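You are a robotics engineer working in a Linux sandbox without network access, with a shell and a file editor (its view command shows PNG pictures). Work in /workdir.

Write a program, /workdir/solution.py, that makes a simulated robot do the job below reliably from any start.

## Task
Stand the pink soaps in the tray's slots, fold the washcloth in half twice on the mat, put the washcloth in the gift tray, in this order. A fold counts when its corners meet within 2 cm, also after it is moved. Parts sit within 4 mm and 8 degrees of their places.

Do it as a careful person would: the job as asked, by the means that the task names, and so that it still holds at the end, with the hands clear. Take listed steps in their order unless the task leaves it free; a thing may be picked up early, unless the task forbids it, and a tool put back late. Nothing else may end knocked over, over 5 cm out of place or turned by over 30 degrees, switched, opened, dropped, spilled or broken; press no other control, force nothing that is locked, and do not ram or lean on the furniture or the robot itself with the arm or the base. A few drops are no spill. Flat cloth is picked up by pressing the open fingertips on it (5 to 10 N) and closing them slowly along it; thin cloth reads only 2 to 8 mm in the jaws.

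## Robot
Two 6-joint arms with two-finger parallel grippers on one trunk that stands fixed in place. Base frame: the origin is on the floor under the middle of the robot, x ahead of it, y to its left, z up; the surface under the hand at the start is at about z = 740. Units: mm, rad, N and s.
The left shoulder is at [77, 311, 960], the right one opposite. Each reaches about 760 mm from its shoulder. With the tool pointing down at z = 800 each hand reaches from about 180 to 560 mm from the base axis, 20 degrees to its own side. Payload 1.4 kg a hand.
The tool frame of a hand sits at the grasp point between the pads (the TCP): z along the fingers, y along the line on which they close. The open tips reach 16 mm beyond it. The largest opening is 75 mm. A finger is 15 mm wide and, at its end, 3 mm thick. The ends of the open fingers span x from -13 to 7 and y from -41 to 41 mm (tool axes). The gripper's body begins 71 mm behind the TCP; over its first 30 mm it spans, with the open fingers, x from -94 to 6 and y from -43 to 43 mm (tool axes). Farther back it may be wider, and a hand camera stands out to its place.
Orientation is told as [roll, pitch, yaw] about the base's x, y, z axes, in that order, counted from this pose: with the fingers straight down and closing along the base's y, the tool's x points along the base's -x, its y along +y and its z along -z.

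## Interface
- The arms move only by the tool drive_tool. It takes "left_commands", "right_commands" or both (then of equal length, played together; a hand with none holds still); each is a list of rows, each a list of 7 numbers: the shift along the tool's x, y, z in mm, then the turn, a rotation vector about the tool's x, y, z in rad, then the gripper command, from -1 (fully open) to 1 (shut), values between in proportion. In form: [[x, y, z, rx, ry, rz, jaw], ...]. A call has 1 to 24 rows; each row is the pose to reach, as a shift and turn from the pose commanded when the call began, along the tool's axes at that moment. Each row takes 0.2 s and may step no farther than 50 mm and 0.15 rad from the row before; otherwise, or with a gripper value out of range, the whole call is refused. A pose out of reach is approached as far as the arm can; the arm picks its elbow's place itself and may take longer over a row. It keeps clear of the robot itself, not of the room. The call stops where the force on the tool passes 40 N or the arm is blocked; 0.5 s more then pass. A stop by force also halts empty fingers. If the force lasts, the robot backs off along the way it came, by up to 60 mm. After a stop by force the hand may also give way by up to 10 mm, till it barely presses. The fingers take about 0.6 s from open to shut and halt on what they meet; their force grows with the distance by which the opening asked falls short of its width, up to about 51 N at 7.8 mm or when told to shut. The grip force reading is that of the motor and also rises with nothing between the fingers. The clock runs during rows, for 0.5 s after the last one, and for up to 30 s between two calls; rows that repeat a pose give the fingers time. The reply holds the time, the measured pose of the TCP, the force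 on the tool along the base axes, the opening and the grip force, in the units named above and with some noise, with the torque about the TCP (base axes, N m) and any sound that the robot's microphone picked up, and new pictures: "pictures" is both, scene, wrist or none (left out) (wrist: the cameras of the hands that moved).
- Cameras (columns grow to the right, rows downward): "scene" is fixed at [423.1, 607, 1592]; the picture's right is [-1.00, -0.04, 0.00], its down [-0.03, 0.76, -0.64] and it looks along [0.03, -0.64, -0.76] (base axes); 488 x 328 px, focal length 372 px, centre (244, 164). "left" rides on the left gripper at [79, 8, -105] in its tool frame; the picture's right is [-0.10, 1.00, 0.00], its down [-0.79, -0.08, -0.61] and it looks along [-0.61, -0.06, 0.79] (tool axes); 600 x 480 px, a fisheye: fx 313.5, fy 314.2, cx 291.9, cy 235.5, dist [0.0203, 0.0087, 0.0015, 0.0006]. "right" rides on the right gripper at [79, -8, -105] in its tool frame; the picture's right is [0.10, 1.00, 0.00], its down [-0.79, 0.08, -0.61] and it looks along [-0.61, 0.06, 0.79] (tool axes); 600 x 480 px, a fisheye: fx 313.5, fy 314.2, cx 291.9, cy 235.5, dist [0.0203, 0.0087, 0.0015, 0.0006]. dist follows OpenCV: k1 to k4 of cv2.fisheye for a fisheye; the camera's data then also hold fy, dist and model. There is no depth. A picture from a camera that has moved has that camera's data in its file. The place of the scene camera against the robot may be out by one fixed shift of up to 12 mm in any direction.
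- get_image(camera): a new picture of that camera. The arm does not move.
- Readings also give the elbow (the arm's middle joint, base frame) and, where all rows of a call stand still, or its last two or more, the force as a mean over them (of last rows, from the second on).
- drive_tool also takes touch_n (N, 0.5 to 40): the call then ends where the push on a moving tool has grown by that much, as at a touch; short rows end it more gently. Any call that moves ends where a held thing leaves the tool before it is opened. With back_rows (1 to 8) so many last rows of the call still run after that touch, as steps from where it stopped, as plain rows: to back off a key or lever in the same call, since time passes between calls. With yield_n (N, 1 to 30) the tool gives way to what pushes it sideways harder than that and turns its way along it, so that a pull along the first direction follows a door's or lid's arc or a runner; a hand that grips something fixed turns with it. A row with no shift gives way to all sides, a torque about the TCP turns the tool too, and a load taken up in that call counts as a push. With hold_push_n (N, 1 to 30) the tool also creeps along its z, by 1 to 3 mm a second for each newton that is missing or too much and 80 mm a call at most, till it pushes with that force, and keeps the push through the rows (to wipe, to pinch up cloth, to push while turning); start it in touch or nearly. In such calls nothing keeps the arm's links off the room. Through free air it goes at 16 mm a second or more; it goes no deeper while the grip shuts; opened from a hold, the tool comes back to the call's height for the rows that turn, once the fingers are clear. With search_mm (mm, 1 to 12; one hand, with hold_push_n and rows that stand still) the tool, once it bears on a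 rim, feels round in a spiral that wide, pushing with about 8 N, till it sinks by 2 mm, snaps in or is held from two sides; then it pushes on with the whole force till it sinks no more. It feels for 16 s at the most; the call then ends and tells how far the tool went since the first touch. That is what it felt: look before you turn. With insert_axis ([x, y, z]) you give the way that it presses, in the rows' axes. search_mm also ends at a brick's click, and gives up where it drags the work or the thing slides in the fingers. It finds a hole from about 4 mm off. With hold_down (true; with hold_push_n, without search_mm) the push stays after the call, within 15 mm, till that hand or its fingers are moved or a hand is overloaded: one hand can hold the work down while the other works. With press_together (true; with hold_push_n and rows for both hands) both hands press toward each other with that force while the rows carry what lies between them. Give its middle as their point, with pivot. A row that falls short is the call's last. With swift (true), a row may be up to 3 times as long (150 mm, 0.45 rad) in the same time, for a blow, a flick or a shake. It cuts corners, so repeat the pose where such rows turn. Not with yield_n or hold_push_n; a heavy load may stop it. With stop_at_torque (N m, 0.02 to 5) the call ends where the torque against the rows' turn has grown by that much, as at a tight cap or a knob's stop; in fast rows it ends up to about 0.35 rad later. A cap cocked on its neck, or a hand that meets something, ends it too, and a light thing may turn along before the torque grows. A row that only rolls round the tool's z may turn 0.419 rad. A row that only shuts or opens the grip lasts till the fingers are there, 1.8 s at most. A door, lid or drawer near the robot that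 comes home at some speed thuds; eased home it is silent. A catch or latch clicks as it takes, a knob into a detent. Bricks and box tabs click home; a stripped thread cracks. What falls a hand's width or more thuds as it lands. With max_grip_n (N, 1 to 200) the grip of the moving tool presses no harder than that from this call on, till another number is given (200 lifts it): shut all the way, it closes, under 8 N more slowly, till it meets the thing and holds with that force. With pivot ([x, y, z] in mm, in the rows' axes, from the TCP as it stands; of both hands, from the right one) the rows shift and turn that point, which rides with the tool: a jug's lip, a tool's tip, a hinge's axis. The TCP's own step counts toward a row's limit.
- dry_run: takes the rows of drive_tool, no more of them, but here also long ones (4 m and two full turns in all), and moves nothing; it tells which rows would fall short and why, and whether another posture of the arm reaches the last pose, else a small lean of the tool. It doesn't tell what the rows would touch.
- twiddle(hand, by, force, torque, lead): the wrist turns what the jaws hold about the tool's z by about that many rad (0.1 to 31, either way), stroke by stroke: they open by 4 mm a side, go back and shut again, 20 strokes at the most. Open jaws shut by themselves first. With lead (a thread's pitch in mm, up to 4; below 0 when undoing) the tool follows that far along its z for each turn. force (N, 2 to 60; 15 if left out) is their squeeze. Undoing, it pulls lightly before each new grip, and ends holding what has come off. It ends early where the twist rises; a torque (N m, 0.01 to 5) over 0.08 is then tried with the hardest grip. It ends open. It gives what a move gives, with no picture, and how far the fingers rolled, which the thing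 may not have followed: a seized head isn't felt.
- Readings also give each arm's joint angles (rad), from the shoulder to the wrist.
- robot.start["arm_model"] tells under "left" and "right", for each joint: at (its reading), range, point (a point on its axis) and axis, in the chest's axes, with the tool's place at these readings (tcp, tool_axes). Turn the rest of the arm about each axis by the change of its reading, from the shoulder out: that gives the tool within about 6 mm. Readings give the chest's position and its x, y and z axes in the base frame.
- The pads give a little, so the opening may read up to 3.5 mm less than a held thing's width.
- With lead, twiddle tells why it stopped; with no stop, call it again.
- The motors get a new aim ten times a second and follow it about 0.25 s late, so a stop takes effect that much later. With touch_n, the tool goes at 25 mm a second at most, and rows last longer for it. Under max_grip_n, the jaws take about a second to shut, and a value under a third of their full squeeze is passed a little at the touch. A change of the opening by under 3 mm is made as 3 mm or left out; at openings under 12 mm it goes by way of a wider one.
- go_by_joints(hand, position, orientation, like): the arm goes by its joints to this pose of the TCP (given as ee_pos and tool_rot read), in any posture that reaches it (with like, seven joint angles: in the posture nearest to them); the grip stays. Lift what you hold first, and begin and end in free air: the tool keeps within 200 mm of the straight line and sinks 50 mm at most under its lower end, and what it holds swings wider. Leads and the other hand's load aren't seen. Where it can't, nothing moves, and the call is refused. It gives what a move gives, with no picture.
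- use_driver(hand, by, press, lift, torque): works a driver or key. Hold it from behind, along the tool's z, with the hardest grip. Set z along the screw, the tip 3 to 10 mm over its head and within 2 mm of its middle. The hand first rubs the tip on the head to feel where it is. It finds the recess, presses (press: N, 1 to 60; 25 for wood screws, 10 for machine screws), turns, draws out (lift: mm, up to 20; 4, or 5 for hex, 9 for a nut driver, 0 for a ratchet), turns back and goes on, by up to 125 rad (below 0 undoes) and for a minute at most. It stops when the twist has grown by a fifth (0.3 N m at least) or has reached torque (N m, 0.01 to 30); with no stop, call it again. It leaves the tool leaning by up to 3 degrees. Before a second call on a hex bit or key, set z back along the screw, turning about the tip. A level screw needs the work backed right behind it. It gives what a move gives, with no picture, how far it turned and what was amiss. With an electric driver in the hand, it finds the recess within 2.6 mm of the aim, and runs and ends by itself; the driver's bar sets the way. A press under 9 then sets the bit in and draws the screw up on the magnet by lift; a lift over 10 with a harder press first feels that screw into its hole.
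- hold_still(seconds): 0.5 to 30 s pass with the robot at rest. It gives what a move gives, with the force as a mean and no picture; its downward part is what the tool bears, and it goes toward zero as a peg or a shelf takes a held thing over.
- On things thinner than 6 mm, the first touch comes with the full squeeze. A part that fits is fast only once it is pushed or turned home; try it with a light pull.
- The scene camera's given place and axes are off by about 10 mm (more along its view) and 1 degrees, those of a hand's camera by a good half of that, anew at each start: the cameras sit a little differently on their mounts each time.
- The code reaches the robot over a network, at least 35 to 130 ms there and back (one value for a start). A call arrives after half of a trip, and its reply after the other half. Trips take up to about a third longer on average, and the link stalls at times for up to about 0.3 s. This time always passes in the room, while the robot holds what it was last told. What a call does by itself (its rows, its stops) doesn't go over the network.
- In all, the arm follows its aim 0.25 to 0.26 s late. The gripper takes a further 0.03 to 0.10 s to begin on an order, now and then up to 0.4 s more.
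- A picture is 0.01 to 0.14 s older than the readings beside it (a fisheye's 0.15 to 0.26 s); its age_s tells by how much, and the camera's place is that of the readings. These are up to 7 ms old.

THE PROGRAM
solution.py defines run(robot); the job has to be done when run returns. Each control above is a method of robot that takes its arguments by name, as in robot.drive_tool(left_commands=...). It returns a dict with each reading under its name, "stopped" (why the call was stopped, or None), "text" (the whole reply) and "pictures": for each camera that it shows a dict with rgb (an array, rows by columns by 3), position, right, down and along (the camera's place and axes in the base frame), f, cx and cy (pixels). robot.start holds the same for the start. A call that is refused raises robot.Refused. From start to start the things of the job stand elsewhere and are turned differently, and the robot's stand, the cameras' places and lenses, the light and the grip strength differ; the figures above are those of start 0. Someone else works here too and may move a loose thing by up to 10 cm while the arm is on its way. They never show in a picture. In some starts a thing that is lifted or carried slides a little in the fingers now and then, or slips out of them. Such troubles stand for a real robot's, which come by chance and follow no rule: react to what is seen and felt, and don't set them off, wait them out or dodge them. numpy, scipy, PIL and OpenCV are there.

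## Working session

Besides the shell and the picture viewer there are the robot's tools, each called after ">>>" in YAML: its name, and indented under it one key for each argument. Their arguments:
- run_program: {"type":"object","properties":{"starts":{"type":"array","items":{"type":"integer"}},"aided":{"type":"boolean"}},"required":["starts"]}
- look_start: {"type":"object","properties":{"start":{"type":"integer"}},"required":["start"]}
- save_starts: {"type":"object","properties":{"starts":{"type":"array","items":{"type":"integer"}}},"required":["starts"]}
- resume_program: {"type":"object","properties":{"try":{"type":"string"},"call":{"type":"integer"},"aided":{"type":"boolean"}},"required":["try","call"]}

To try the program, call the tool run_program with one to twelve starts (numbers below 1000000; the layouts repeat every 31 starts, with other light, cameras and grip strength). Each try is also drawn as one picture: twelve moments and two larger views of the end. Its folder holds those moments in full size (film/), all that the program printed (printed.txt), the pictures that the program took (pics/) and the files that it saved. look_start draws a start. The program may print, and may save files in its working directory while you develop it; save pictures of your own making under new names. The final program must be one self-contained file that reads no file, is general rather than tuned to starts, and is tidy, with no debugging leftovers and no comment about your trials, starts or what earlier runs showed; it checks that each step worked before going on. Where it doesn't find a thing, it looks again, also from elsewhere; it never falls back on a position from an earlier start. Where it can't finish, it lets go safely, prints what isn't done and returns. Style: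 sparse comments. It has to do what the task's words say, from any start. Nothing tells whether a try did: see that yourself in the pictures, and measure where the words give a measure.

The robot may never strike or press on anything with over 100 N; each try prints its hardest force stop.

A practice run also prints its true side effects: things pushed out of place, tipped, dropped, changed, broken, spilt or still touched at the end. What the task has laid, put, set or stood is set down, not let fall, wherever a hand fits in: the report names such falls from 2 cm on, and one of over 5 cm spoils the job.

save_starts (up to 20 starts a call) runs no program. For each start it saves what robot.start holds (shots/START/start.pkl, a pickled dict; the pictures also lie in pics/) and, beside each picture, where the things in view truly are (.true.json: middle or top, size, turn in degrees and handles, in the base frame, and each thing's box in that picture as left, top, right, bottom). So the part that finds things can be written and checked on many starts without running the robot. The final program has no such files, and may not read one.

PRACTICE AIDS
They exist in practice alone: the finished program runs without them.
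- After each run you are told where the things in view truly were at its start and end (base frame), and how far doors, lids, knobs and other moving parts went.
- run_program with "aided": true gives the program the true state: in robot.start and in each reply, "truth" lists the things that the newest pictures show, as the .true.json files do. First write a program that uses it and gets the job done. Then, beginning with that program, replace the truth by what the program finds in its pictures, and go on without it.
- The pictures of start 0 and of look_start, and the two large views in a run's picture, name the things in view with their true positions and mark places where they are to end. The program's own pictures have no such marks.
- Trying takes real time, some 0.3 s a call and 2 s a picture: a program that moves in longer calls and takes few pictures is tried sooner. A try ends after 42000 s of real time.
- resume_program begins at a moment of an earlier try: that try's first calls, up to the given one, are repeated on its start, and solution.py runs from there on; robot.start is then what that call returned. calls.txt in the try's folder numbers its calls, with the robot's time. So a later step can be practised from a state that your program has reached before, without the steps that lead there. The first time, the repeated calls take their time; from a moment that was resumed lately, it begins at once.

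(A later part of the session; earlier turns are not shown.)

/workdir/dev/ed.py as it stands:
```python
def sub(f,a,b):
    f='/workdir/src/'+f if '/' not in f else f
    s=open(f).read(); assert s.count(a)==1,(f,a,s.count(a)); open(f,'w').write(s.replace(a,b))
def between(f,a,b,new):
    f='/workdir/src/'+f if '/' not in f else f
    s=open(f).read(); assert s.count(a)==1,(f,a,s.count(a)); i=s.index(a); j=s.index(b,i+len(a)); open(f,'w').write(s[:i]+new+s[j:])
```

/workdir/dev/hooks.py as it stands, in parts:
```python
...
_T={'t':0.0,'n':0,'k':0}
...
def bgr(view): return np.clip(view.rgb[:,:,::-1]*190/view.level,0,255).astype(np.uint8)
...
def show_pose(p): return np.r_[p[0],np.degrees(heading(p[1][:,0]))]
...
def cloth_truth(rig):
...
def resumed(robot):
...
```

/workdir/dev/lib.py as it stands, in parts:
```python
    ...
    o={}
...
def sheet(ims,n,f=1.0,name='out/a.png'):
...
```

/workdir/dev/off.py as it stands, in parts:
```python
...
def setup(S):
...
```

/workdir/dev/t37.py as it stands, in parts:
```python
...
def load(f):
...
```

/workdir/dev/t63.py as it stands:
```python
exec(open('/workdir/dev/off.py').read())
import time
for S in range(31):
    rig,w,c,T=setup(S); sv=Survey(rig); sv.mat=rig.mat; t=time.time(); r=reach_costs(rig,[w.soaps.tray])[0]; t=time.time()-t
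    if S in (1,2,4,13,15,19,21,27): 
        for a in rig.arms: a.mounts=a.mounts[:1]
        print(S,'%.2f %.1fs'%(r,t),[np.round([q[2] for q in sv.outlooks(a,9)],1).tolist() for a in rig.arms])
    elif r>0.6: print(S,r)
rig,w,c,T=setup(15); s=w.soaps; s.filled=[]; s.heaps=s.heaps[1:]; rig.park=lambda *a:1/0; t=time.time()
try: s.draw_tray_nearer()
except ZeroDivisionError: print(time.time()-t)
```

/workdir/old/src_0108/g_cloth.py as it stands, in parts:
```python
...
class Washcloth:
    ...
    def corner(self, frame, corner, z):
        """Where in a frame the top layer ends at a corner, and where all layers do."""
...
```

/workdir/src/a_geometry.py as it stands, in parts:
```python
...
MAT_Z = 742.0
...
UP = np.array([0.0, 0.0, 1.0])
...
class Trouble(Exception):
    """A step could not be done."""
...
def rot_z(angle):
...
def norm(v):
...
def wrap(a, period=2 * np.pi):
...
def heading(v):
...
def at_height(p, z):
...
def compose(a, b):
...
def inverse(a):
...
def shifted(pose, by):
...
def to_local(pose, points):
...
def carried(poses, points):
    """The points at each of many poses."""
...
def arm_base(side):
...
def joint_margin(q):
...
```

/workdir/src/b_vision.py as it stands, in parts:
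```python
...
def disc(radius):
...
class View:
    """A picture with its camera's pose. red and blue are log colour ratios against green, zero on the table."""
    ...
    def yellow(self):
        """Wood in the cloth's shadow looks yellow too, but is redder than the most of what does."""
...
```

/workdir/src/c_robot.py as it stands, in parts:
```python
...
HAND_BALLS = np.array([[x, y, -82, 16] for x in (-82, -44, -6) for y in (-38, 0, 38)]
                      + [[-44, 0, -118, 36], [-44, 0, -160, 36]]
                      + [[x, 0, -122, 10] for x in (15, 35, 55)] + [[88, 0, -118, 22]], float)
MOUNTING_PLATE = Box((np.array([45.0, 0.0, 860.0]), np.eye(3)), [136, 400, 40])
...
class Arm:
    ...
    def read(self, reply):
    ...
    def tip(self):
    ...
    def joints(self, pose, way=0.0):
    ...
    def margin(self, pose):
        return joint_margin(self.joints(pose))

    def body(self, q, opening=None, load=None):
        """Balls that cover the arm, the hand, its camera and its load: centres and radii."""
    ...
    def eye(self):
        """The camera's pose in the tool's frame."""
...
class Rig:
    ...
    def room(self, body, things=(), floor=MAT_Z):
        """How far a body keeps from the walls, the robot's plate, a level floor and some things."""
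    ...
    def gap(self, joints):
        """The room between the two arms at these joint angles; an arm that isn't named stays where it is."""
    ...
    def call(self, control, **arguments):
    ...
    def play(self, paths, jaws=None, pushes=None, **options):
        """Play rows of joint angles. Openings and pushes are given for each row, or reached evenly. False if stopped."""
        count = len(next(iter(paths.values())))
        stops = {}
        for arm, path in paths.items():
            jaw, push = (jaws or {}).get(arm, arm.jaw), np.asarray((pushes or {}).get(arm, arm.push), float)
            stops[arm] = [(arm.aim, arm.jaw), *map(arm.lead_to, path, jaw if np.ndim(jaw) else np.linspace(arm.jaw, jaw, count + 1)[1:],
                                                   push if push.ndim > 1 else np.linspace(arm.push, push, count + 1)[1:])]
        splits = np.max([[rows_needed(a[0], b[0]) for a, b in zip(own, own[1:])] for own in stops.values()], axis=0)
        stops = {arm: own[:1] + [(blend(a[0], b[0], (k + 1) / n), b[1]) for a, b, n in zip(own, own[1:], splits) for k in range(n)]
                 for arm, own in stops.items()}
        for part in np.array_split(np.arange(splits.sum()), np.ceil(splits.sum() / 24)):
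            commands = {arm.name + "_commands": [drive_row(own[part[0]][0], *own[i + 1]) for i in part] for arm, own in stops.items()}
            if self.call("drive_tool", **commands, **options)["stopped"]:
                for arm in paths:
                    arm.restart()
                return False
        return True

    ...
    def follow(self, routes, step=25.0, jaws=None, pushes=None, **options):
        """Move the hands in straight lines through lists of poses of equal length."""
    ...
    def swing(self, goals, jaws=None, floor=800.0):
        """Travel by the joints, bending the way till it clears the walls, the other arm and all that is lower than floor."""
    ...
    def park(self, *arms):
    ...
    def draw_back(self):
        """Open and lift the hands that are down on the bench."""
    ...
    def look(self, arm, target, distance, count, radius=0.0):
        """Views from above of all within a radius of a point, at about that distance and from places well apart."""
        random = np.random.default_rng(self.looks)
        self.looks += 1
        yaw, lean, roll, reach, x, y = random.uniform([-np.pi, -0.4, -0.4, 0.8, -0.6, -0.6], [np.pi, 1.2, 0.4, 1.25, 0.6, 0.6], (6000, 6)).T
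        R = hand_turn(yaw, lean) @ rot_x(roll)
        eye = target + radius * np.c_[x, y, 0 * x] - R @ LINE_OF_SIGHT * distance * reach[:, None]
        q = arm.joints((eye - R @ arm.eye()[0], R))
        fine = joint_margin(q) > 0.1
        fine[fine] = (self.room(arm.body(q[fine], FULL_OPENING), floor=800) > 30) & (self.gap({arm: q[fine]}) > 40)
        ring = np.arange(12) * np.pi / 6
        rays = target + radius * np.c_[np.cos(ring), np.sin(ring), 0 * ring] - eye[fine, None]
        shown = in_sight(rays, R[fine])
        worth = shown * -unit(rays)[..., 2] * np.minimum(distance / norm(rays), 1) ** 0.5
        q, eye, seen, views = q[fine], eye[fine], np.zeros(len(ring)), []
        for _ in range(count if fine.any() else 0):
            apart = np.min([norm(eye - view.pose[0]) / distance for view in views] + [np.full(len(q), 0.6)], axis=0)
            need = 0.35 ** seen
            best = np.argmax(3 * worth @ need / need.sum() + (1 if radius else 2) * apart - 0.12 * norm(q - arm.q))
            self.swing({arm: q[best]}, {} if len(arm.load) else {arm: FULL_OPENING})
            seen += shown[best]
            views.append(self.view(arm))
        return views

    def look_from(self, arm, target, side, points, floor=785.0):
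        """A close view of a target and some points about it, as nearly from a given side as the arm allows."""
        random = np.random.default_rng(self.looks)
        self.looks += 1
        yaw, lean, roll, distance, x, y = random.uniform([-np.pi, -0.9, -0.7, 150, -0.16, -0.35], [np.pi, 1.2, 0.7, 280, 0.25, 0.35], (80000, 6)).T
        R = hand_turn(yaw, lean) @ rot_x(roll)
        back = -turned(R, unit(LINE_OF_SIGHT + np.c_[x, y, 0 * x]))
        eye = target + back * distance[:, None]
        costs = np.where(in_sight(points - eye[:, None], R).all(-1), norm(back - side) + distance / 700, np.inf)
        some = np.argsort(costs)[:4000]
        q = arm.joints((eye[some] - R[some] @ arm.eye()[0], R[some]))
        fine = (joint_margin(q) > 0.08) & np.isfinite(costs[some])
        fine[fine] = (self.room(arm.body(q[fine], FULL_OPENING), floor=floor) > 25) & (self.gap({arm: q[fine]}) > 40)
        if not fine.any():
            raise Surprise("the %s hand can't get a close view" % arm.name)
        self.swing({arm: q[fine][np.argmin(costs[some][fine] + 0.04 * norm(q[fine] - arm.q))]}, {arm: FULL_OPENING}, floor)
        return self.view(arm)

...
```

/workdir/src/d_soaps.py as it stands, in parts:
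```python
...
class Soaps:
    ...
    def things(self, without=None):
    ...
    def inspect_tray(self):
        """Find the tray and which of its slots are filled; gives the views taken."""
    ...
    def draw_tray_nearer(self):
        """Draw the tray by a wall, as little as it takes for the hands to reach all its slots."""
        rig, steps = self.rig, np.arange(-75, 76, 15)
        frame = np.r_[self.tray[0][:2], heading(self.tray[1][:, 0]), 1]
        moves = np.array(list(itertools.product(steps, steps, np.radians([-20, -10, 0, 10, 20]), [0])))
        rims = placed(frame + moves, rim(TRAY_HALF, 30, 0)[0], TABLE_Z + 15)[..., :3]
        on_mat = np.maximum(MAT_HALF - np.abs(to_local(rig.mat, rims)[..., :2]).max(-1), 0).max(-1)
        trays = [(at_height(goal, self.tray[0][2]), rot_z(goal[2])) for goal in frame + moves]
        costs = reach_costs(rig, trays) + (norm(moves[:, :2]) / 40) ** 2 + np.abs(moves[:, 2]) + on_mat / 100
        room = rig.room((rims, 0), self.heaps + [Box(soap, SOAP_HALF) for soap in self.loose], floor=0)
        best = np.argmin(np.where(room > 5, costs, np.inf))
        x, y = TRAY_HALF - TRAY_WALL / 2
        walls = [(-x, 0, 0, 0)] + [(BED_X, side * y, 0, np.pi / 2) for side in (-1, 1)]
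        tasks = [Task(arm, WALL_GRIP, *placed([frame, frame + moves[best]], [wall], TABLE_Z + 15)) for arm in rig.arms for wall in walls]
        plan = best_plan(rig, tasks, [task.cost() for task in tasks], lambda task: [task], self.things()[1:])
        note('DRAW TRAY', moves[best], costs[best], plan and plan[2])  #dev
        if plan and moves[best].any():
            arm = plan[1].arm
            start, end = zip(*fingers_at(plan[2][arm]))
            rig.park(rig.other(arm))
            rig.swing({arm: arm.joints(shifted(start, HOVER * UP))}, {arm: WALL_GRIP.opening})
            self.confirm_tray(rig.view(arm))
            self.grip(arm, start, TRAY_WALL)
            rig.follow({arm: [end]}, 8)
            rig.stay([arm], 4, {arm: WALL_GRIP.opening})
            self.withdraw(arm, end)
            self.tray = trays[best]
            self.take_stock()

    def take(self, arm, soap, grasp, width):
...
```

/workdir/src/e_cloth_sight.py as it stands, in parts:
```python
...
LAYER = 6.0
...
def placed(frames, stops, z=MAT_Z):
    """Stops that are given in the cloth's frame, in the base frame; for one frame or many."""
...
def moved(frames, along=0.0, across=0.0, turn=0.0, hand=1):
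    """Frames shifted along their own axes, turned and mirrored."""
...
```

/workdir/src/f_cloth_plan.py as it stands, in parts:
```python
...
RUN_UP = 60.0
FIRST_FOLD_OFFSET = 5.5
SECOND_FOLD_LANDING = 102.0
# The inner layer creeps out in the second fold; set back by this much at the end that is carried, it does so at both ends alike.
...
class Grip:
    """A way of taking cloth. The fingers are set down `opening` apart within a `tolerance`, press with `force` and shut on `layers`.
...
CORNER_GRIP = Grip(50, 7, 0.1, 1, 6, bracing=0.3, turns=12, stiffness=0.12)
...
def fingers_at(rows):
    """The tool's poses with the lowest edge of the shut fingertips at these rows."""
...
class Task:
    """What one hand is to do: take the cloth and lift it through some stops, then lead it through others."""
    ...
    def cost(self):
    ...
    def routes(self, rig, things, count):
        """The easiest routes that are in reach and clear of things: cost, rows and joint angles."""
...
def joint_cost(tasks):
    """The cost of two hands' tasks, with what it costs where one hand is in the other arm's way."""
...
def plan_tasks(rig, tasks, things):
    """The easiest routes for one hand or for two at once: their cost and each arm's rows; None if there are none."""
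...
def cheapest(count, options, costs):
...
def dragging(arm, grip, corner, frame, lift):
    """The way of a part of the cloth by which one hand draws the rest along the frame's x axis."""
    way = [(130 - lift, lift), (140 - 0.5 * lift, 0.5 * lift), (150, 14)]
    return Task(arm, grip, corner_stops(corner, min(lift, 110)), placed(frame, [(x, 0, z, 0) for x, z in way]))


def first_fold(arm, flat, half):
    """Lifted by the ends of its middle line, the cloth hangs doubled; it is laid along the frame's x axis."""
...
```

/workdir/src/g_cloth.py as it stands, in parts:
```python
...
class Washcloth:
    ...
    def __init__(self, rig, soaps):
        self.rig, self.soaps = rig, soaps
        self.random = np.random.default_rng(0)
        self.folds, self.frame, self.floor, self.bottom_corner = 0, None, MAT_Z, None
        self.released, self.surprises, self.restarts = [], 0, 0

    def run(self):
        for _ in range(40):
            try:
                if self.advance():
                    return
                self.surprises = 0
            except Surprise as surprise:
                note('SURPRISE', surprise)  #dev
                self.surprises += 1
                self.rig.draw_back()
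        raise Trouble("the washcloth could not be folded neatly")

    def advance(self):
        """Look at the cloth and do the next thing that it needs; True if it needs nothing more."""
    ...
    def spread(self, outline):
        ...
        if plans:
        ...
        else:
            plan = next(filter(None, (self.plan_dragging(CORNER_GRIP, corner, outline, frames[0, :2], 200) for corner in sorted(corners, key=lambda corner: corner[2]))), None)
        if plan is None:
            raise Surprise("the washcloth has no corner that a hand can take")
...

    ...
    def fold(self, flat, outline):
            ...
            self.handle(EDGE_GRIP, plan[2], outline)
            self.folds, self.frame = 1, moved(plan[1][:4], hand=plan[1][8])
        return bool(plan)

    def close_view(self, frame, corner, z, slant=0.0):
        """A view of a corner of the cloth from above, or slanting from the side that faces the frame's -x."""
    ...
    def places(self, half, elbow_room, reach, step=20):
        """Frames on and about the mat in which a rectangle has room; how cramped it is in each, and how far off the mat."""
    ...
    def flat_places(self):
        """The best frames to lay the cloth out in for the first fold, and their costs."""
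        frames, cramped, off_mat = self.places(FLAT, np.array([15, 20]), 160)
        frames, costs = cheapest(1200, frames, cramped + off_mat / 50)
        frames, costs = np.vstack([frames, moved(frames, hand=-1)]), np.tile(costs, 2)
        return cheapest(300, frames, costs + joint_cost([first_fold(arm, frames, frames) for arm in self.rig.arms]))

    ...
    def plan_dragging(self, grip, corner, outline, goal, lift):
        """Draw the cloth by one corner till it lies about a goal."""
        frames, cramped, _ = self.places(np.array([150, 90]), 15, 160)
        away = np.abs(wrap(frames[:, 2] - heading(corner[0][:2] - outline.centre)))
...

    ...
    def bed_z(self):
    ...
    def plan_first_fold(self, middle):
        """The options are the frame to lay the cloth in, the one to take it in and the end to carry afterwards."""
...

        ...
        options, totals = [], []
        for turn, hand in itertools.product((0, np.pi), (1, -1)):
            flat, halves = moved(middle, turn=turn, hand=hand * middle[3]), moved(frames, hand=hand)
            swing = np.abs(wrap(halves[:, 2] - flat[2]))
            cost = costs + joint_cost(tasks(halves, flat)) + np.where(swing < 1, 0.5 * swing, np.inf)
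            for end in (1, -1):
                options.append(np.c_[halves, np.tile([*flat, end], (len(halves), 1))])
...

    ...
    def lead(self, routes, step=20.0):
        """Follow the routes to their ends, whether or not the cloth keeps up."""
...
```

```bash
cd /workdir && python3 - <<'EOF'
exec(open('dev/ed.py').read())
sub('c_robot.py','''            if self.call("drive_tool", **commands, **options)["stopped"]:
''','''            reply = self.call("drive_tool", **commands, **options)
            if reply["stopped"] or "out of reach" in reply["text"]:
''')
sub('c_robot.py','''Openings and pushes are given for each row, or reached evenly. False if stopped."""''','''Openings and pushes are given for each row, or reached evenly. False if cut short."""''')
sub('c_robot.py','''        return joint_margin(self.joints(pose))
''','''        """How far the joints are from their ends; nothing where the hand would come near its own shoulder."""
        gaps = norm(to_local_of_each(pose, arm_base(self.side) + 20 * UP)[..., None, :] - HAND_BALLS[:, :3]) - HAND_BALLS[:, 3]
        return np.where(gaps.min(-1) > 65, joint_margin(self.joints(pose)), 0)
'''.replace('to_local_of_each(pose, arm_base(self.side) + 20 * UP)','compose(inverse(pose), (arm_base(self.side) + 20 * UP, np.eye(3)))[0]'))
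sub('c_robot.py','''        gaps = norm(compose(inverse(pose), (arm_base(self.side) + 20 * UP, np.eye(3)))[0][..., None, :] - HAND_BALLS[:, :3]) - HAND_BALLS[:, 3]
''','''        gaps = norm(carried(pose, HAND_BALLS[:, :3]) - arm_base(self.side) - 20 * UP) - HAND_BALLS[:, 3]
''')
sub('c_robot.py','''        q = arm.joints((eye - R @ arm.eye()[0], R))
        fine = joint_margin(q) > 0.1
''','''        poses = eye - R @ arm.eye()[0], R
        q, fine = arm.joints(poses), arm.margin(poses) > 0.1
''')
sub('c_robot.py','''        q = arm.joints((eye[some] - R[some] @ arm.eye()[0], R[some]))
        fine = (joint_margin(q) > 0.08) & np.isfinite(costs[some])
''','''        poses = eye[some] - R[some] @ arm.eye()[0], R[some]
        q, fine = arm.joints(poses), (arm.margin(poses) > 0.08) & np.isfinite(costs[some])
''')
sub('d_soaps.py','np.arange(-75, 76, 15)','np.arange(-60, 61, 10)')
sub('d_soaps.py','(norm(moves[:, :2]) / 40) ** 2 + np.abs(moves[:, 2]) + on_mat / 100','(norm(moves[:, :2]) / 40) ** 6 + np.abs(moves[:, 2]) + on_mat / 20')
sub('g_cloth.py','''        for turn, hand in itertools.product((0, np.pi), (1, -1)):''','''        for turn, hand in itertools.product(np.arange(4) * np.pi / 2, (1, -1)):''')
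sub('g_cloth.py','''np.where(swing < 1, 0.5 * swing, np.inf)
''','''np.where(swing < 1, 0.5 * swing, np.inf) + abs(np.sin(turn))
''')
sub('g_cloth.py','''                self.surprises += 1
                self.rig.draw_back()
''','''                self.surprises += 1
                self.rig.draw_back()
                if self.surprises > 7:
                    raise Trouble(str(surprise))
''')
sub('f_cloth_plan.py','''    way = [(130 - lift, lift), (140 - 0.5 * lift, 0.5 * lift), (150, 14)]
''','''    way = [(DRAG_HALF[0] - 20 - lift, lift), (DRAG_HALF[0] - 10 - 0.5 * lift, 0.5 * lift), (DRAG_HALF[0], 14)]
''')
sub('f_cloth_plan.py','''FIRST_FOLD_OFFSET = 5.5
''','''DRAG_HALF = np.array([170.0, 90.0])
FIRST_FOLD_OFFSET = 5.5
''')
sub('g_cloth.py','self.places(np.array([150, 90]), 15, 160)','self.places(DRAG_HALF, 15, 160)')
sub('g_cloth.py','''            plan = next(filter(None, (self.plan_dragging(CORNER_GRIP, corner, outline, frames[0, :2], 200) for corner in sorted(corners, key=lambda corner: corner[2]))), None)
''','''            ways = itertools.product(sorted(corners, key=lambda corner: corner[2]), (290, 200))
            plan = next(filter(None, (self.plan_dragging(CORNER_GRIP, corner, outline, frames[0, :2], lift) for corner, lift in ways)), None)
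''')
EOF
grep -n "margin(" src/*.py | grep -v joint_margin; python3 dev/t63.py | tail -3 | cut -c1-300
cat > dev/t66.py <<'EOF'
exec(open('/workdir/dev/off.py').read())
rig,w,cloth,T=setup(15)
def loc(f): return np.r_[to_local(rig.mat,at_height(f,0))[:2],np.degrees(wrap(f[2]-heading(rig.mat[1][:,0]))),f[3]].round().astype(int).tolist()
w.soaps.tray=(np.array([583+8,-132+3,742.]),rot_z(np.radians(31)))
t=time.time(); p=w.plan_first_fold(np.array([385.12+8,70.75+3,5.39,1.])); print(p and (loc(p[1]),p[0]),time.time()-t)
EOF
python3 dev/t66.py
```

```text
src/c_robot.py:95:    def margin(self, pose):
src/c_robot.py:348:        q, fine = arm.joints(poses), arm.margin(poses) > 0.1
src/c_robot.py:375:        q, fine = arm.joints(poses), (arm.margin(poses) > 0.08) & np.isfinite(costs[some])
src/f_cloth_plan.py:93:        margin = self.arm.margin(fingers_at(rows)).min(-1)
DRAW TRAY [-30.   -20.    -0.35   0.  ] 4.99 {<__main__.Arm object at 0x7fbfa3062300>: array([[ 543.81, -227.08,  755.  ,   -0.66,    0.17,   -0.  ],
       [ 484.3 , -214.3 ,  755.  ,   -1.01,    0.17,   -0.  ]])}
2.36578369140625
None 9.724175214767456
```

```bash
cd /workdir && (timeout 560 python3 dev/t26.py $(seq 0 15) > out/t26a.txt 2>&1 &  timeout 560 python3 dev/t26.py $(seq 16 30) > out/t26b.txt 2>&1; wait); cat out/t26a.txt out/t26b.txt
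```

```text
0 best [-20, 60, 0, 1] 0.8 spread [-40, 40, 0, 1] 5.3 again [([-20, 60, 0, 1], 1.0), ([-20, 60, 0, 1], 1.3)] f1 ([-16, 88, 0, 1], 1, 4.9) f2 ('l', 1.3) off 55 11s
1 best [0, 60, 15, 1] 1.3 DRAG [20, 80, 45, 1] again [None, ([0, 60, 15, 1], 1.7)] f1 ([-3, 10, -30, 1], 1, 0.8) f2 ('l', 0.1) off -6 23s
2 best [0, 40, 0, 1] 0.2 spread [0, 40, 0, 1] 4.3 again [([20, 40, 0, 1], 0.5), ([0, 40, 0, 1], 0.7)] f1 ([-16, 36, 45, 1], -1, 2.3) f2 ('r', 0.2) off 12 12s
3 best [-20, 100, 0, 1] 1.7 spread [0, 100, 0, 1] 6.1 again [([-20, 100, 0, 1], 2.1), ([-20, 100, 0, 1], 2.3)] f1 ([-42, 88, 0, 1], 1, 4.9) f2 ('l', 1.4) off 55 12s
4 best [20, 40, 60, 1] 2.5 DRAG [20, 40, 105, 1] again [([20, 40, 60, 1], 5.6), None] f1 None 17s
5 best [-20, 40, 0, 1] 0.3 spread [-20, 60, 0, 1] 4.4 again [([-20, 40, 0, 1], 0.7), ([-20, 40, 0, 1], 1.0)] f1 ([-68, 10, 15, 1], 1, 1.9) f2 ('l', 0.3) off 0 11s
6 best [-20, 80, 0, 1] 1.2 spread [0, 80, 0, 1] 5.4 again [([-20, 80, 0, 1], 1.4), ([-20, 80, 0, 1], 2.0)] f1 ([-68, -3, -15, 1], 1, 0.9) f2 ('r', 0.2) off 0 11s
7 best [-20, 80, 0, 1] 1.2 spread [0, 160, 0, 1] 6.8 again [([-20, 80, 0, 1], 1.5), ([-20, 80, 0, 1], 1.9)] f1 ([-16, 36, 45, 1], -1, 4.5) f2 ('r', 0.1) off 12 16s
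8 best [0, 80, 75, 1] 2.7 DRAG [0, 80, -180, 1] again [([0, 80, 75, 1], 6.1), ([0, 80, 75, 1], 6.1)] f1 ([-16, 49, 60, 1], 1, 0.8) f2 ('r', 0.0) off 7 14s
9 best [-20, 80, 0, 1] 1.1 spread [-20, 80, 0, 1] 5.0 again [([-20, 80, 0, 1], 1.6), ([-20, 80, 0, 1], 1.8)] f1 ([-29, 36, -45, 1], 1, 3.6) f2 ('l', 0.5) off 12 11s
10 best [-20, 80, 0, 1] 1.0 spread [0, 80, 0, 1] 5.4 again [([-20, 80, 0, 1], 1.4), ([-20, 80, 0, 1], 1.4)] f1 ([-16, 88, 0, 1], 1, 4.6) f2 ('l', 1.2) off 55 11s
11 best [0, 140, 15, 1] 2.9 DRAG [0, 140, 75, 1] again [None, ([0, 140, 15, 1], 3.7)] f1 ([-16, -3, -15, 1], 1, 1.2) f2 ('l', 0.3) off -16 24s
12 best [20, 100, 0, 1] 1.5 spread [20, 100, 0, 1] 4.9 again [([20, 100, 0, 1], 2.2), ([20, 100, 0, 1], 2.3)] f1 ([-16, 23, -45, 1], 1, 1.3) f2 ('l', 0.0) off 0 12s
13 best [-20, 60, 0, 1] 0.8 spread [-40, 40, 0, 1] 5.0 again [([-20, 60, 0, 1], 1.0), ([-20, 60, 0, 1], 1.3)] f1 ([-68, 10, 15, 1], -1, 0.7) f2 ('r', 0.1) off 0 11s
14 best [0, 100, 0, 1] 1.5 DRAG [20, 100, 45, 1] again [([60, 100, 0, 1], 2.2), ([60, 100, 0, 1], 2.0)] f1 ([-3, 23, -45, 1], 1, 0.9) f2 ('l', 0.0) off 0 16s
15 best [-40, 60, 0, 1] 1.3 DRAG [-40, 60, 90, 1] again [None, ([-40, 60, 0, 1], 2.3)] f1 ([-16, -3, -15, 1], 1, 0.6) f2 ('l', 0.3) off -16 22s
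16 best [-20, 20, 0, 1] 0.0 DRAG [-20, 20, 90, 1] again [([0, 20, 0, 1], 0.3), ([20, 0, 0, 1], 0.3)] f1 ([-16, -3, -15, 1], 1, 0.3) f2 ('l', 0.1) off -16 18s
17 best [-20, 0, 0, 1] 0.0 spread [0, 0, 0, 1] 4.1 again [([0, 0, 0, 1], 0.3), ([20, 20, 0, 1], 0.4)] f1 ([-3, -3, -15, 1], 1, 0.1) f2 ('l', 0.0) off -16 12s
18 best [-20, 60, 0, 1] 0.6 DRAG [-20, 80, 90, 1] again [([60, 60, 0, 1], 1.2), ([40, 60, 0, 1], 1.0)] f1 ([-3, 10, -30, 1], 1, 0.8) f2 ('l', 0.1) off -6 18s
19 best [-20, 80, 0, 1] 1.2 spread [-20, 120, 0, 1] 5.7 again [([-20, 80, 0, 1], 1.5), ([-20, 80, 0, 1], 1.8)] f1 ([-107, -3, 0, 1], -1, 1.7) f2 ('r', 0.5) off 5 12s
20 best [-20, 100, 0, 1] 1.8 spread [-20, 100, 0, 1] 5.8 again [([-20, 100, 0, 1], 2.5), ([-40, 80, 0, 1], 2.5)] f1 ([-55, 10, -30, 1], 1, 2.9) f2 ('l', 0.4) off 13 12s
21 best [20, 80, 75, 1] 4.1 DRAG [20, 80, 165, 1] again [([-20, 100, 75, 1], 8.7), None] f1 ([-3, 49, 60, 1], -1, 1.3) f2 ('r', 0.0) off 7 15s
22 best [0, 80, 75, 1] 2.7 DRAG [0, 120, 90, 1] again [([40, 100, 60, 1], 5.2), ([20, 120, 60, 1], 4.7)] f1 ([-3, 49, 60, 1], 1, 1.1) f2 ('r', 0.0) off 7 14s
23 best [-20, 20, 0, 1] 0.0 spread [0, 20, 0, 1] 3.4 again [([-20, 20, 0, 1], 0.4), ([-20, 0, 0, 1], 0.4)] f1 ([-42, -3, -15, 1], 1, 0.3) f2 ('l', 0.0) off -16 11s
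24 best [-20, 100, 0, 1] 1.5 spread [0, 80, 0, 1] 6.0 again [([20, 100, 0, 1], 1.9), ([-20, 100, 0, 1], 1.9)] f1 ([23, 88, 0, 1], 1, 5.5) f2 ('l', 1.3) off 55 11s
25 best [-20, 80, 0, 1] 1.0 spread [-20, 80, 0, 1] 4.3 again [([-20, 80, 0, 1], 1.3), ([-20, 80, 0, 1], 1.3)] f1 ([-29, 36, -45, 1], 1, 3.0) f2 ('l', 0.5) off 12 11s
26 best [-20, 100, 0, 1] 1.8 spread [-20, 100, 0, 1] 6.0 again [([-20, 100, 0, 1], 2.5), ([-20, 100, 0, 1], 2.6)] f1 ([-29, 36, -45, 1], 1, 3.7) f2 ('l', 0.5) off 12 11s
27 best [0, 0, -15, 1] 0.0 spread [0, 0, -15, 1] 3.0 again [None, ([20, 20, 0, 1], 0.4)] f1 ([10, -3, -15, 1], 1, 0.0) f2 ('l', 0.0) off -16 18s
28 best [-20, 60, 0, 1] 0.6 spread [40, 60, 0, 1] 3.2 again [([-20, 60, 0, 1], 1.0), ([-20, 60, 0, 1], 1.2)] f1 ([-16, 23, -45, 1], 1, 1.6) f2 ('l', 0.0) off 0 11s
29 best [-20, 20, 0, 1] 0.2 spread [-20, 60, 0, 1] 3.3 again [([-20, 20, 0, 1], 0.5), ([-20, 20, 0, 1], 0.9)] f1 ([-68, 10, 15, 1], 1, 1.2) f2 ('l', 0.3) off 0 13s
30 best [-20, 40, 0, 1] 0.3 spread [0, 60, 0, 1] 5.0 again [([-20, 40, 0, 1], 0.7), ([-20, 40, 0, 1], 1.1)] f1 ([-42, 36, 30, 1], -1, 3.0) f2 ('r', 0.2) off 19 12s
```

```bash
cd /workdir && cat > dev/t66.py <<'EOF'
exec(open('/workdir/dev/off.py').read())
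note=lambda *a:None
def why(rig,w,flat):
    for turn in np.arange(4)*np.pi/2:
      for hand in (1,-1):
        f=moved(flat,turn=turn,hand=hand*flat[3]); ts=[first_fold(a,f,f) for a in rig.arms]
        jc=joint_cost(ts)
        if jc<30:
            print('  turn',int(np.degrees(turn)),hand,'costs',[round(float(t.cost()),1) for t in ts],'take',[round(float(t.take_costs.min()),1) for t in ts],round(float(jc),1),[len(t.routes(rig,w.things(),8)) for t in ts],bool(plan_tasks(rig,ts,w.things())),[t.start[:2].round() for t in ts])
rig,w,cloth,T=setup(15)
w.soaps.tray=(np.array([583+8,-132+3,742.]),rot_z(np.radians(31)))
why(rig,w,np.array([385.12+8,70.75+3,5.39,1.]))
rig,w,cloth,T=setup(4); fr,co=w.flat_places(); print(show_pose(rig.mat),fr[:5],co[:5]); why(rig,w,fr[0])
EOF
python3 dev/t66.py; grep "plan\|FLAT" runs/054_start4/log.txt | cut -c1-200 | head
```

```text
  turn 0 1 costs [0.1, 0.0] take [0.1, 0.0] 0.5 [8, 4] False [array([483., 153.]), array([296.,   3.])]
  turn 0 -1 costs [0.0, 0.8] take [0.0, 0.2] 9.1 [8, 1] False [array([296.,   3.]), array([483., 153.])]
  turn 180 -1 costs [1.1, 0.0] take [0.1, 0.0] 1.1 [3, 0] False [array([490., 145.]), array([303.,  -6.])]
[ 423. -338.  742.  -45.] [[ 465.43 -323.86    0.26    1.  ]
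 [ 479.57 -338.      0.26    1.  ]
 [ 451.28 -338.      0.26    1.  ]
 [ 437.14 -323.86    3.67   -1.  ]
 [ 493.71 -352.14    0.26    1.  ]] [2.46 2.66 3.18 3.23 3.31]
  turn 0 1 costs [0.8, 0.1] take [0.4, 0.1] 1.3 [0, 8] False [array([ 429., -210.]), array([ 491., -441.])]
  turn 180 -1 costs [1.7, 1.1] take [0.4, 0.1] 2.8 [0, 3] False [array([ 440., -207.]), array([ 502., -438.])]
[211 365s]   plan [ 464.93 -321.08    0.27    1.     -1.  ] cost 3.75 2.34 [('left', [[-74.0, 40.0], [-60.0, 50.0]]), ('right', [[24.0, 10.0], [-60.0, 30.0]])]
[237 424s] FLAT C (-138,-138,5) (135,-133,10) (139,134,2) (-132,138,2) span 388
[237 424s]   plan [ 464.93 -321.08    0.27    1.     -1.  ] cost 2.85 2.04 [('left', [[-98.0, 30.0], [-60.0, 50.0]]), ('right', [[-33.0, 10.0], [-60.0, 30.0]])]
[262 482s] FLAT C (137,-134,4) (-138,-138,3) (-137,140,2) (133,135,14) span 387
[262 482s]   plan [ 427.35 -307.95    0.01    1.    457.87 -312.57    0.21    1.     -1.  ] cost 1.12 1.17 [('left', [[-78.0, 40.0], [-90.0, 50.0]]), ('right', [[-78.0, 20.0], [-90.0, 20.0]])]
[304 556s]   plan <<run_path>.Task object at 0x7f76547586d0> cost 0.69 0.00 [('right', [[44.0, 0.0], [44.0, 0.0]])]
[323 578s]   plan <<run_path>.Task object at 0x7f7654759150> cost 0.69 0.00 [('right', [[44.0, 0.0], [44.0, 0.0]])]
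[342 601s]   plan right cost 0.03 0.00 [('right', [[-0.0, 0.0], [-0.0, 0.0]])]
[366 628s]   plan <<run_path>.Task object at 0x7f7654759150> cost 0.72 0.00 [('right', [[11.0, 0.0], [11.0, 0.0]])]
[388 660s]   plan [ 222.08 -560.21   -0.77   -1.  ] cost 0.03 0.03 [('right', [[-2.0, 10.0], [-44.0, 10.0]])]
```

```bash
cd /workdir && cat >> dev/t66.py <<'EOF'
f=fr[0]; t=first_fold(rig.left,f,f); arm=rig.left; grip=t.grip
print('things',[type(x).__name__ for x in w.things()], [show_pose(x.pose) for x in w.things()[5:6]])
for k in np.nonzero(np.isfinite(t.take_costs))[0]:
    rows=t.take[k]; q=arm.joints(fingers_at(rows)); c,r=arm.body(q,45); c2=c+np.where(r>0,0,18)[:,None]*UP
    print('take',np.degrees(rows[0,3:5]).round(),t.take_costs[k].round(1),rig.room((c2,r),w.things()).round(),'plate',(MOUNTING_PLATE.gap(c)-r).min(-1).round())
for k in np.nonzero(np.isfinite(t.lead_costs))[0]:
    rows=t.lead[k]; q=arm.joints(fingers_at(rows)); c,r=arm.body(q,45); c2=c+np.where(r>0,0,18)[:,None]*UP
    print('lead',np.degrees(rows[0,3:5]).round(),t.lead_costs[k].round(1),rig.room((c2,r),w.things()).round(),'plate',(MOUNTING_PLATE.gap(c)-r).min(-1).round())
EOF
python3 dev/t66.py | tail -n +8
```

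```text
 [ 493.71 -352.14    0.26    1.  ]] [2.46 2.66 3.18 3.23 3.31]
  turn 0 1 costs [0.8, 0.1] take [0.4, 0.1] 1.3 [0, 8] False [array([ 429., -210.]), array([ 491., -441.])]
  turn 180 -1 costs [1.7, 1.1] take [0.4, 0.1] 2.8 [0, 3] False [array([ 440., -207.]), array([ 502., -438.])]
things ['Box', 'Box', 'Box', 'Box', 'Box', 'Box', 'Box', 'Box', 'Box', 'Box'] [array([614., -91., 755., -49.])]
take [-75.  50.] 0.4 [ 2. 72.] plate [54. 72.]
take [-75.  60.] 0.5 [-25.  78.] plate [56. 78.]
lead [-75.  50.] 0.4 [71. 80. 72. 48. 14.] plate [71. 80. 72. 60. 46.]
lead [-75.  60.] 0.5 [ 69.  77.  60.  21. -13.] plate [69. 77. 75. 64. 51.]
```

```bash
cd /workdir && sed -i 's/^LEANS = .*/LEANS = np.radians([-20, -10, 0, 10, 20, 30, 40, 46, 52])/' src/f_cloth_plan.py && cat > dev/t67.py <<'EOF'
exec(open('/workdir/dev/off.py').read())
note=lambda *a:None
rig,w,cloth,T=setup(15)
def loc(f): return np.r_[to_local(rig.mat,at_height(f,0))[:2],np.degrees(wrap(f[2]-heading(rig.mat[1][:,0]))),f[3]].round().astype(int).tolist()
w.soaps.tray=(np.array([583+8,-132+3,742.]),rot_z(np.radians(31)))
def best_plan(rig, options, costs, tasks_for, things, tries=12):
    print(np.isfinite(costs).sum())
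    for index in np.argsort(costs)[:tries]:
        o=options[index]; ts=tasks_for(o); ch=[t.routes(rig,things,8) for t in ts]
        g=[rig.gap({t.arm:r[2] for t,r in zip(ts,c)}) for c in itertools.product(*ch)]
        print(loc(o[:4]),loc(o[4:8]),costs[index].round(1),[len(c) for c in ch],max(g,key=np.min).round()[::3] if g else None)
w.plan_first_fold(np.array([385.12+8,70.75+3,5.39,1.]))
EOF
python3 dev/t67.py
```

```text
3585
[10, 23, -45, 1] [5, 64, -51, 1] 0.5 [8, 6] [28. 28. 28. 28. 28. 28. 28. 28. 28. 28.]
[23, 23, -45, 1] [5, 64, -51, 1] 0.5 [8, 6] [28. 28. 28. 30. 34. 34. 34. 34. 34. 34.]
[-3, 10, -45, 1] [5, 64, -51, 1] 0.5 [8, 6] [28. 28. 28. 28. 28. 28. 28. 28. 28. 28.]
[10, 10, -45, 1] [5, 64, -51, 1] 0.5 [8, 6] [28. 28. 28. 28. 28. 28. 28. 28. 28. 28.]
[-3, -3, -45, 1] [5, 64, -51, 1] 0.6 [8, 6] [28. 28. 28. 28. 28. 28. 28. 28. 28. 28.]
[-3, 23, -45, 1] [5, 64, -51, 1] 0.6 [8, 6] [28. 28. 28. 46. 52. 51. 50. 49. 49. 50.]
[-16, -16, -45, 1] [5, 64, -51, 1] 0.6 [8, 0] None
[-16, -3, -45, 1] [5, 64, -51, 1] 0.6 [8, 0] None
[-16, 23, -45, 1] [5, 64, -51, 1] 0.6 [8, 0] None
[10, -3, -45, 1] [5, 64, -51, 1] 0.6 [8, 6] [15. 15. 15. 18. 19. 18. 17. 17. 19. 20.]
[-16, 10, -30, 1] [5, 64, -51, 1] 0.7 [8, 0] None
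[-16, 10, -45, 1] [5, 64, -51, 1] 0.7 [8, 0] None
```

```bash
cd /workdir && python3 - <<'EOF'
exec(open('dev/ed.py').read())
sub('g_cloth.py','for _ in range(40):','for _ in range(60):')
sub('g_cloth.py','self.released, self.surprises, self.restarts = [], 0, 0','self.released, self.dead_ends, self.surprises, self.restarts = [], [], 0, 0')
sub('g_cloth.py','''            self.folds, self.frame = 1, moved(plan[1][:4], hand=plan[1][8])
''','''            self.folds, self.frame = 1, moved(plan[1][:4], hand=plan[1][8])
        else:
            self.dead_ends.append(flat)
''')
sub('g_cloth.py','''        frames, costs = cheapest(1200, frames, cramped + off_mat / 50)
''','''        failures = sum((norm(frames[:, :2] - flat[:2]) < 30) & (np.abs(wrap(frames[:, 2] - flat[2], np.pi / 2)) < 0.2) for flat in self.dead_ends)
        frames, costs = cheapest(1200, frames, cramped + off_mat / 50 + 1.5 * failures)
''')
EOF
ls runs/062_start26/film; grep -n "STOW" -A14 runs/062_start26/log.txt | cut -c1-220; ls runs/062_start26/k*corner.pkl | tail -3; cat dev/t43.py
```

```text
00_0s.png
01_89s.png
02_376s.png
03_539s.png
04_655s.png
05_754s.png
06_791s.png
07_845s.png
08_871s.png
09_923s.png
10_959s.png
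11_965s.png
342:[529 923s] STOW C (-65,-90,10) (-72,-73,1) (-70,-72,29) (-67,-88,21) span 19
343-[532 930s]    settle [-1.3  -1.09 -1.59 -0.18  0.24 -0.13]
344-[534 932s] pressed [-1.3 -0.5 12.5 15.1]
345-[536 936s] shut (10.7, array([-24.61, -17.02])) C (-48,-84,12) (-66,-73,1) (-66,-49,59) (-46,-77,19) span 39
346-[540 945s] led (9.0, array([ 4.37,  1.11, 10.77])) C (194,-28,14) (190,-29,8) (211,-10,70) (195,-26,24) span 28
347-[544 950s]   tray? 0 1247
348-[551 957s] look [ 530.29 -215.27] 17953 True [0.36 0.86 0.97 1.14] C (-61,-58,15) (-65,-57,9) (-65,-57,50) (-60,-66,22) span 10
349-[551 957s]   folded? [ 530.35 -210.97   -2.02    1.  ] [ 0.02  0.07 -5.93 -3.21] [[-2.0, 5.0], [-1.0, 1.0], [-8.0, -4.0], [-7.0, 3.0]]
350-[552 957s] IN TRAY [ 530.35 -210.97   -2.02    1.  ] C (-51,-62,15) (-54,-60,9) (-55,-60,50) (-51,-69,22) span 10
351-[555 959s]   seen [-53.5 -70.6] [-49.8 -65. ] [-49.6 -70.4] [-49.9 -70.6] true (-54,-60,9) (-51,-62,15) (-51,-69,22) (-55,-60,50)
352-[555 959s]   spread 6.7
353-[556 959s] CLOTH DONE C (-51,-62,15) (-54,-60,9) (-55,-60,50) (-51,-69,22) span 10
runs/062_start26/k064_corner.pkl
runs/062_start26/k065_corner.pkl
runs/062_start26/k069_corner.pkl
# rectified corner views with true corners (red) ; args: globs
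exec(open('/workdir/dev/t37.py').read().split("if __name__")[0])
ims=[]
F=sum([sorted(glob.glob('/workdir/runs/'+a)) for a in sys.argv[2:]],[])
for f in eval('F[%s]'%sys.argv[1]):
    views,own,sg,z,L=load(f); P=patch(own,sg,z,-55,28,0.4); v=views[0]
    im=np.ascontiguousarray(v.look_up(bgr(v),P)); e=np.r_[in_frame(own,v.pose[0][:2])*sg,v.pose[0][2]-MAT_Z]
    y=v.look_up(v.yellow(),P)>0.5; im[y^ndimage.binary_erosion(y)]=(255,128,0)
    for c in L:
        p=e+(c-e)*(z-MAT_Z-e[2])/(c[2]-e[2]); cv2.circle(im,(int((p[1]+55)/.4),int((p[0]+55)/.4)),2,(0,0,255),-1)
    cv2.putText(im,f.split('/')[-2][:3]+f.split('/')[-1][:4]+' %.1f %.1f'%tuple(e[:2]/e[2]),(2,12),0,0.4,(0,0,0),1)
    ims.append(im)
sheet(ims,min(8,len(ims)))
```

```bash
cd /workdir && python3 - <<'EOF'
exec(open('/workdir/dev/lib.py').read())
ims=[]
for R in ('062_start26','062_start20'):
  for f in [sorted(glob.glob('runs/%s/k*_cloth.pkl'%R))[-1],sorted(glob.glob('runs/%s/k*_corner.pkl'%R))[-1]]:
    d=pickle.load(open(f,'rb'))
    for s in d[0]:
        v=View(*s); y=v.yellow()>0.5; r,c=np.nonzero(cv2.morphologyEx(np.uint8(y),cv2.MORPH_OPEN,disc(5))); im=bgr(v).copy()
        im=np.pad(im,((200,200),(200,200),(0,0))); r0,c0=(r.min()+r.max())//2+200,(c.min()+c.max())//2+200
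        h=110 if 'cloth' in f else 170
        ims.append(cv2.resize(im[r0-h:r0+h,c0-h:c0+h],(400,400),interpolation=cv2.INTER_CUBIC))
sheet(ims,4,1.0)
EOF
```

```text
(no output)
```

View /workdir/out/a.png

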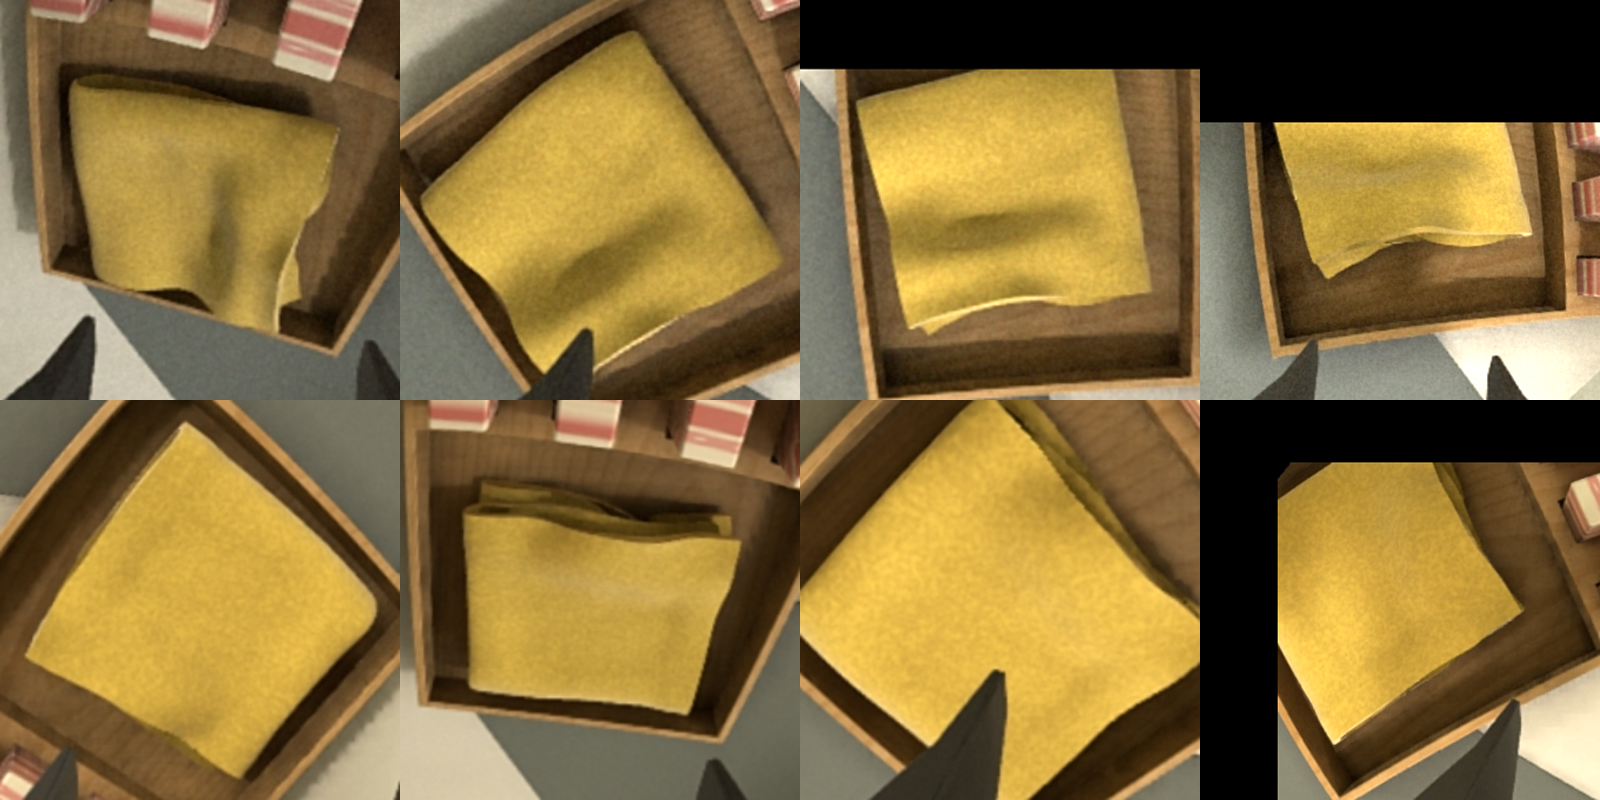

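```bash
cd /workdir && cat exp/e27.py && cat > exp/e36.py <<'EOF'
def run(robot):
    rig,w=resumed(robot)
    w.soaps.inspect_tray()
    w.floor=w.bed_z(); w.folds=2
    frame=np.array([530.35,-210.97,-2.02,1.]); _T['frame']=frame
    note('before',cloth_truth(rig))
    for k,(force,x,y) in enumerate(((2,-35,-52),(5,-35,-52),(5,-40,-58))):
        z=w.floor+4*LAYER
        stops=placed(frame,[[x,-20,0,0],[x,y,0,0]],z)
        G=Grip(40,force,0.0,2,20)
        tasks=[Task(arm,G,stops[:1],stops[1:]) for arm in rig.arms]
        plan=best_plan(rig,tasks,[t.cost() for t in tasks],lambda t:[t],w.things())
        arm=plan[1].arm; a,b=zip(*fingers_at(plan[2][arm]))
        rig.swing({arm:arm.joints(shifted(a,70*UP))},{arm:G.opening})
        rig.follow({arm:[a,b]},10); note('swept',arm.tip[2]-MAT_Z,cloth_truth(rig))
        rig.follow({arm:[shifted(b,-8*UP)]},6,pushes={arm:-force*UP}); note('pressed',arm.tip[2]-MAT_Z,arm.force,cloth_truth(rig))
        rig.follow({arm:[shifted(arm.pose,70*UP)]},15,pushes={arm:np.zeros(3)}); note('lifted',cloth_truth(rig))
        rig.call('hold_still',seconds=3); note('later',cloth_truth(rig))
    rig.park(*rig.arms)
EOF
python3 dev/build.py exp/e36.py
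```

```text
def run(robot):
    rig,w=resumed(robot)
    _T['no redo']=True
    try:
        w.run(); note('CLOTH DONE',cloth_truth(rig))
    except Trouble as t: note('TROUBLE',t)
```

>>> resume_program:
  try: "062_start26"
  call: 556
  aided: true

```text
start 26: the program ran to its end; ended at 1133 s after 101 calls; force stops 0; side effects: none; picture: runs/063_start26/film.png
truly, at the start (base frame, mm): gift tray middle [494.0, -243.0, 756.0], turned -122.0 degrees; guest soap middle [463.0, 246.0, 767.0], turned -98.0 degrees; guest soap middle [357.0, 230.0, 767.0], turned 68.0 degrees; guest soap middle [336.0, 327.0, 767.0], turned -16.0 degrees; guest soap middle [582.0, 283.0, 767.0], turned 157.0 degrees; washcloth middle [386.0, 25.0, 758.0], its own corners [[421.0, 41.0, 745.0], [474.0, -57.0, 745.0], [293.0, 22.0, 700.0], [391.0, 166.0, 746.0]], 44% lying open; mat top [488.0, 10.0, 742.0], turned -90.0 degrees; gift tray top [512.0, -214.0, 747.0], turned -122.0 degrees; brown mailer right front ear middle [370.0, 483.0, 741.0], turned to -0.0 degrees (shut 90.0, open 0.0); brown mailer front wall middle [369.0, 590.0, 741.0], turned to 0.0 degrees (shut 90.0, open 0.0); brown mailer right outer wall middle [447.0, 474.0, 741.0], turned to -0.0 degrees (shut 90.0, open 0.0); brown mailer right wall top middle [447.0, 443.0, 741.0], turned to -0.0 degrees (shut 90.0, open 0.0); brown mailer right inner wall middle [447.0, 413.0, 741.0], turned to -0.0 degrees (shut 90.0, open 0.0); brown mailer middle [447.0, 590.0, 741.0], turned -90.0 degrees; brown mailer left front ear middle [370.0, 697.0, 741.0], turned to -0.0 degrees (shut 90.0, open 0.0); banded soap bar middle [448.0, 320.0, 755.0], turned -4.0 degrees
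truly, at the end (base frame, mm): gift tray middle [492.0, -243.0, 757.0], turned -123.0 degrees; guest soap middle [463.0, -335.0, 772.0], turned -123.0 degrees; guest soap middle [421.0, -310.0, 772.0], turned 57.0 degrees; guest soap middle [504.0, -362.0, 772.0], turned -123.0 degrees; guest soap middle [378.0, -281.0, 772.0], turned 57.0 degrees; washcloth middle [476.0, -191.0, 763.0], its own corners [[462.0, -122.0, 756.0], [459.0, -118.0, 750.0], [431.0, -121.0, 793.0], [456.0, -123.0, 761.0]], 24% lying open; mat top [488.0, 10.0, 742.0], turned -90.0 degrees; gift tray top [511.0, -215.0, 747.0], turned -123.0 degrees; brown mailer right front ear middle [370.0, 483.0, 741.0], turned to -0.0 degrees (shut 90.0, open 0.0); banded soap bar middle [448.0, 320.0, 755.0], turned -4.0 degrees; brown mailer right inner wall middle [447.0, 413.0, 741.0], turned to -0.0 degrees (shut 90.0, open 0.0); brown mailer right wall top middle [447.0, 443.0, 741.0], turned to -0.0 degrees (shut 90.0, open 0.0); brown mailer right outer wall middle [447.0, 474.0, 741.0], turned to -0.0 degrees (shut 90.0, open 0.0); brown mailer front wall middle [369.0, 590.0, 741.0], turned to 0.0 degrees (shut 90.0, open 0.0); brown mailer middle [447.0, 590.0, 741.0], turned -90.0 degrees; brown mailer right back ear middle [525.0, 482.0, 741.0], turned to 0.0 degrees (shut 90.0, open 0.0)
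truly, parts that move: brown mailer right front ear turns from 90 (shut) to 0 (open) degrees: -0 at the start, -0 to -0 on the way, -0 at the end; brown mailer front wall turns from 90 (shut) to 0 (open) degrees: 0 at the start, 0 to 0 on the way, 0 at the end; brown mailer right outer wall turns from 90 (shut) to 0 (open) degrees: -0 at the start, -0 to -0 on the way, -0 at the end; brown mailer right wall top turns from 90 (shut) to 0 (open) degrees: -0 at the start, -0 to -0 on the way, -0 at the end; brown mailer right inner wall turns from 90 (shut) to 0 (open) degrees: -0 at the start, -0 to -0 on the way, -0 at the end; brown mailer left front ear turns from 90 (shut) to 0 (open) degrees: -0 at the start, -0 to -0 on the way, -0 at the end; brown mailer right back ear turns from 90 (shut) to 0 (open) degrees: 0 at the start, 0 to 0 on the way, 0 at the end; brown mailer right lid wing turns from 90 (shut) to 0 (open) degrees: 0 at the start, 0 to 0 on the way, 0 at the end
```

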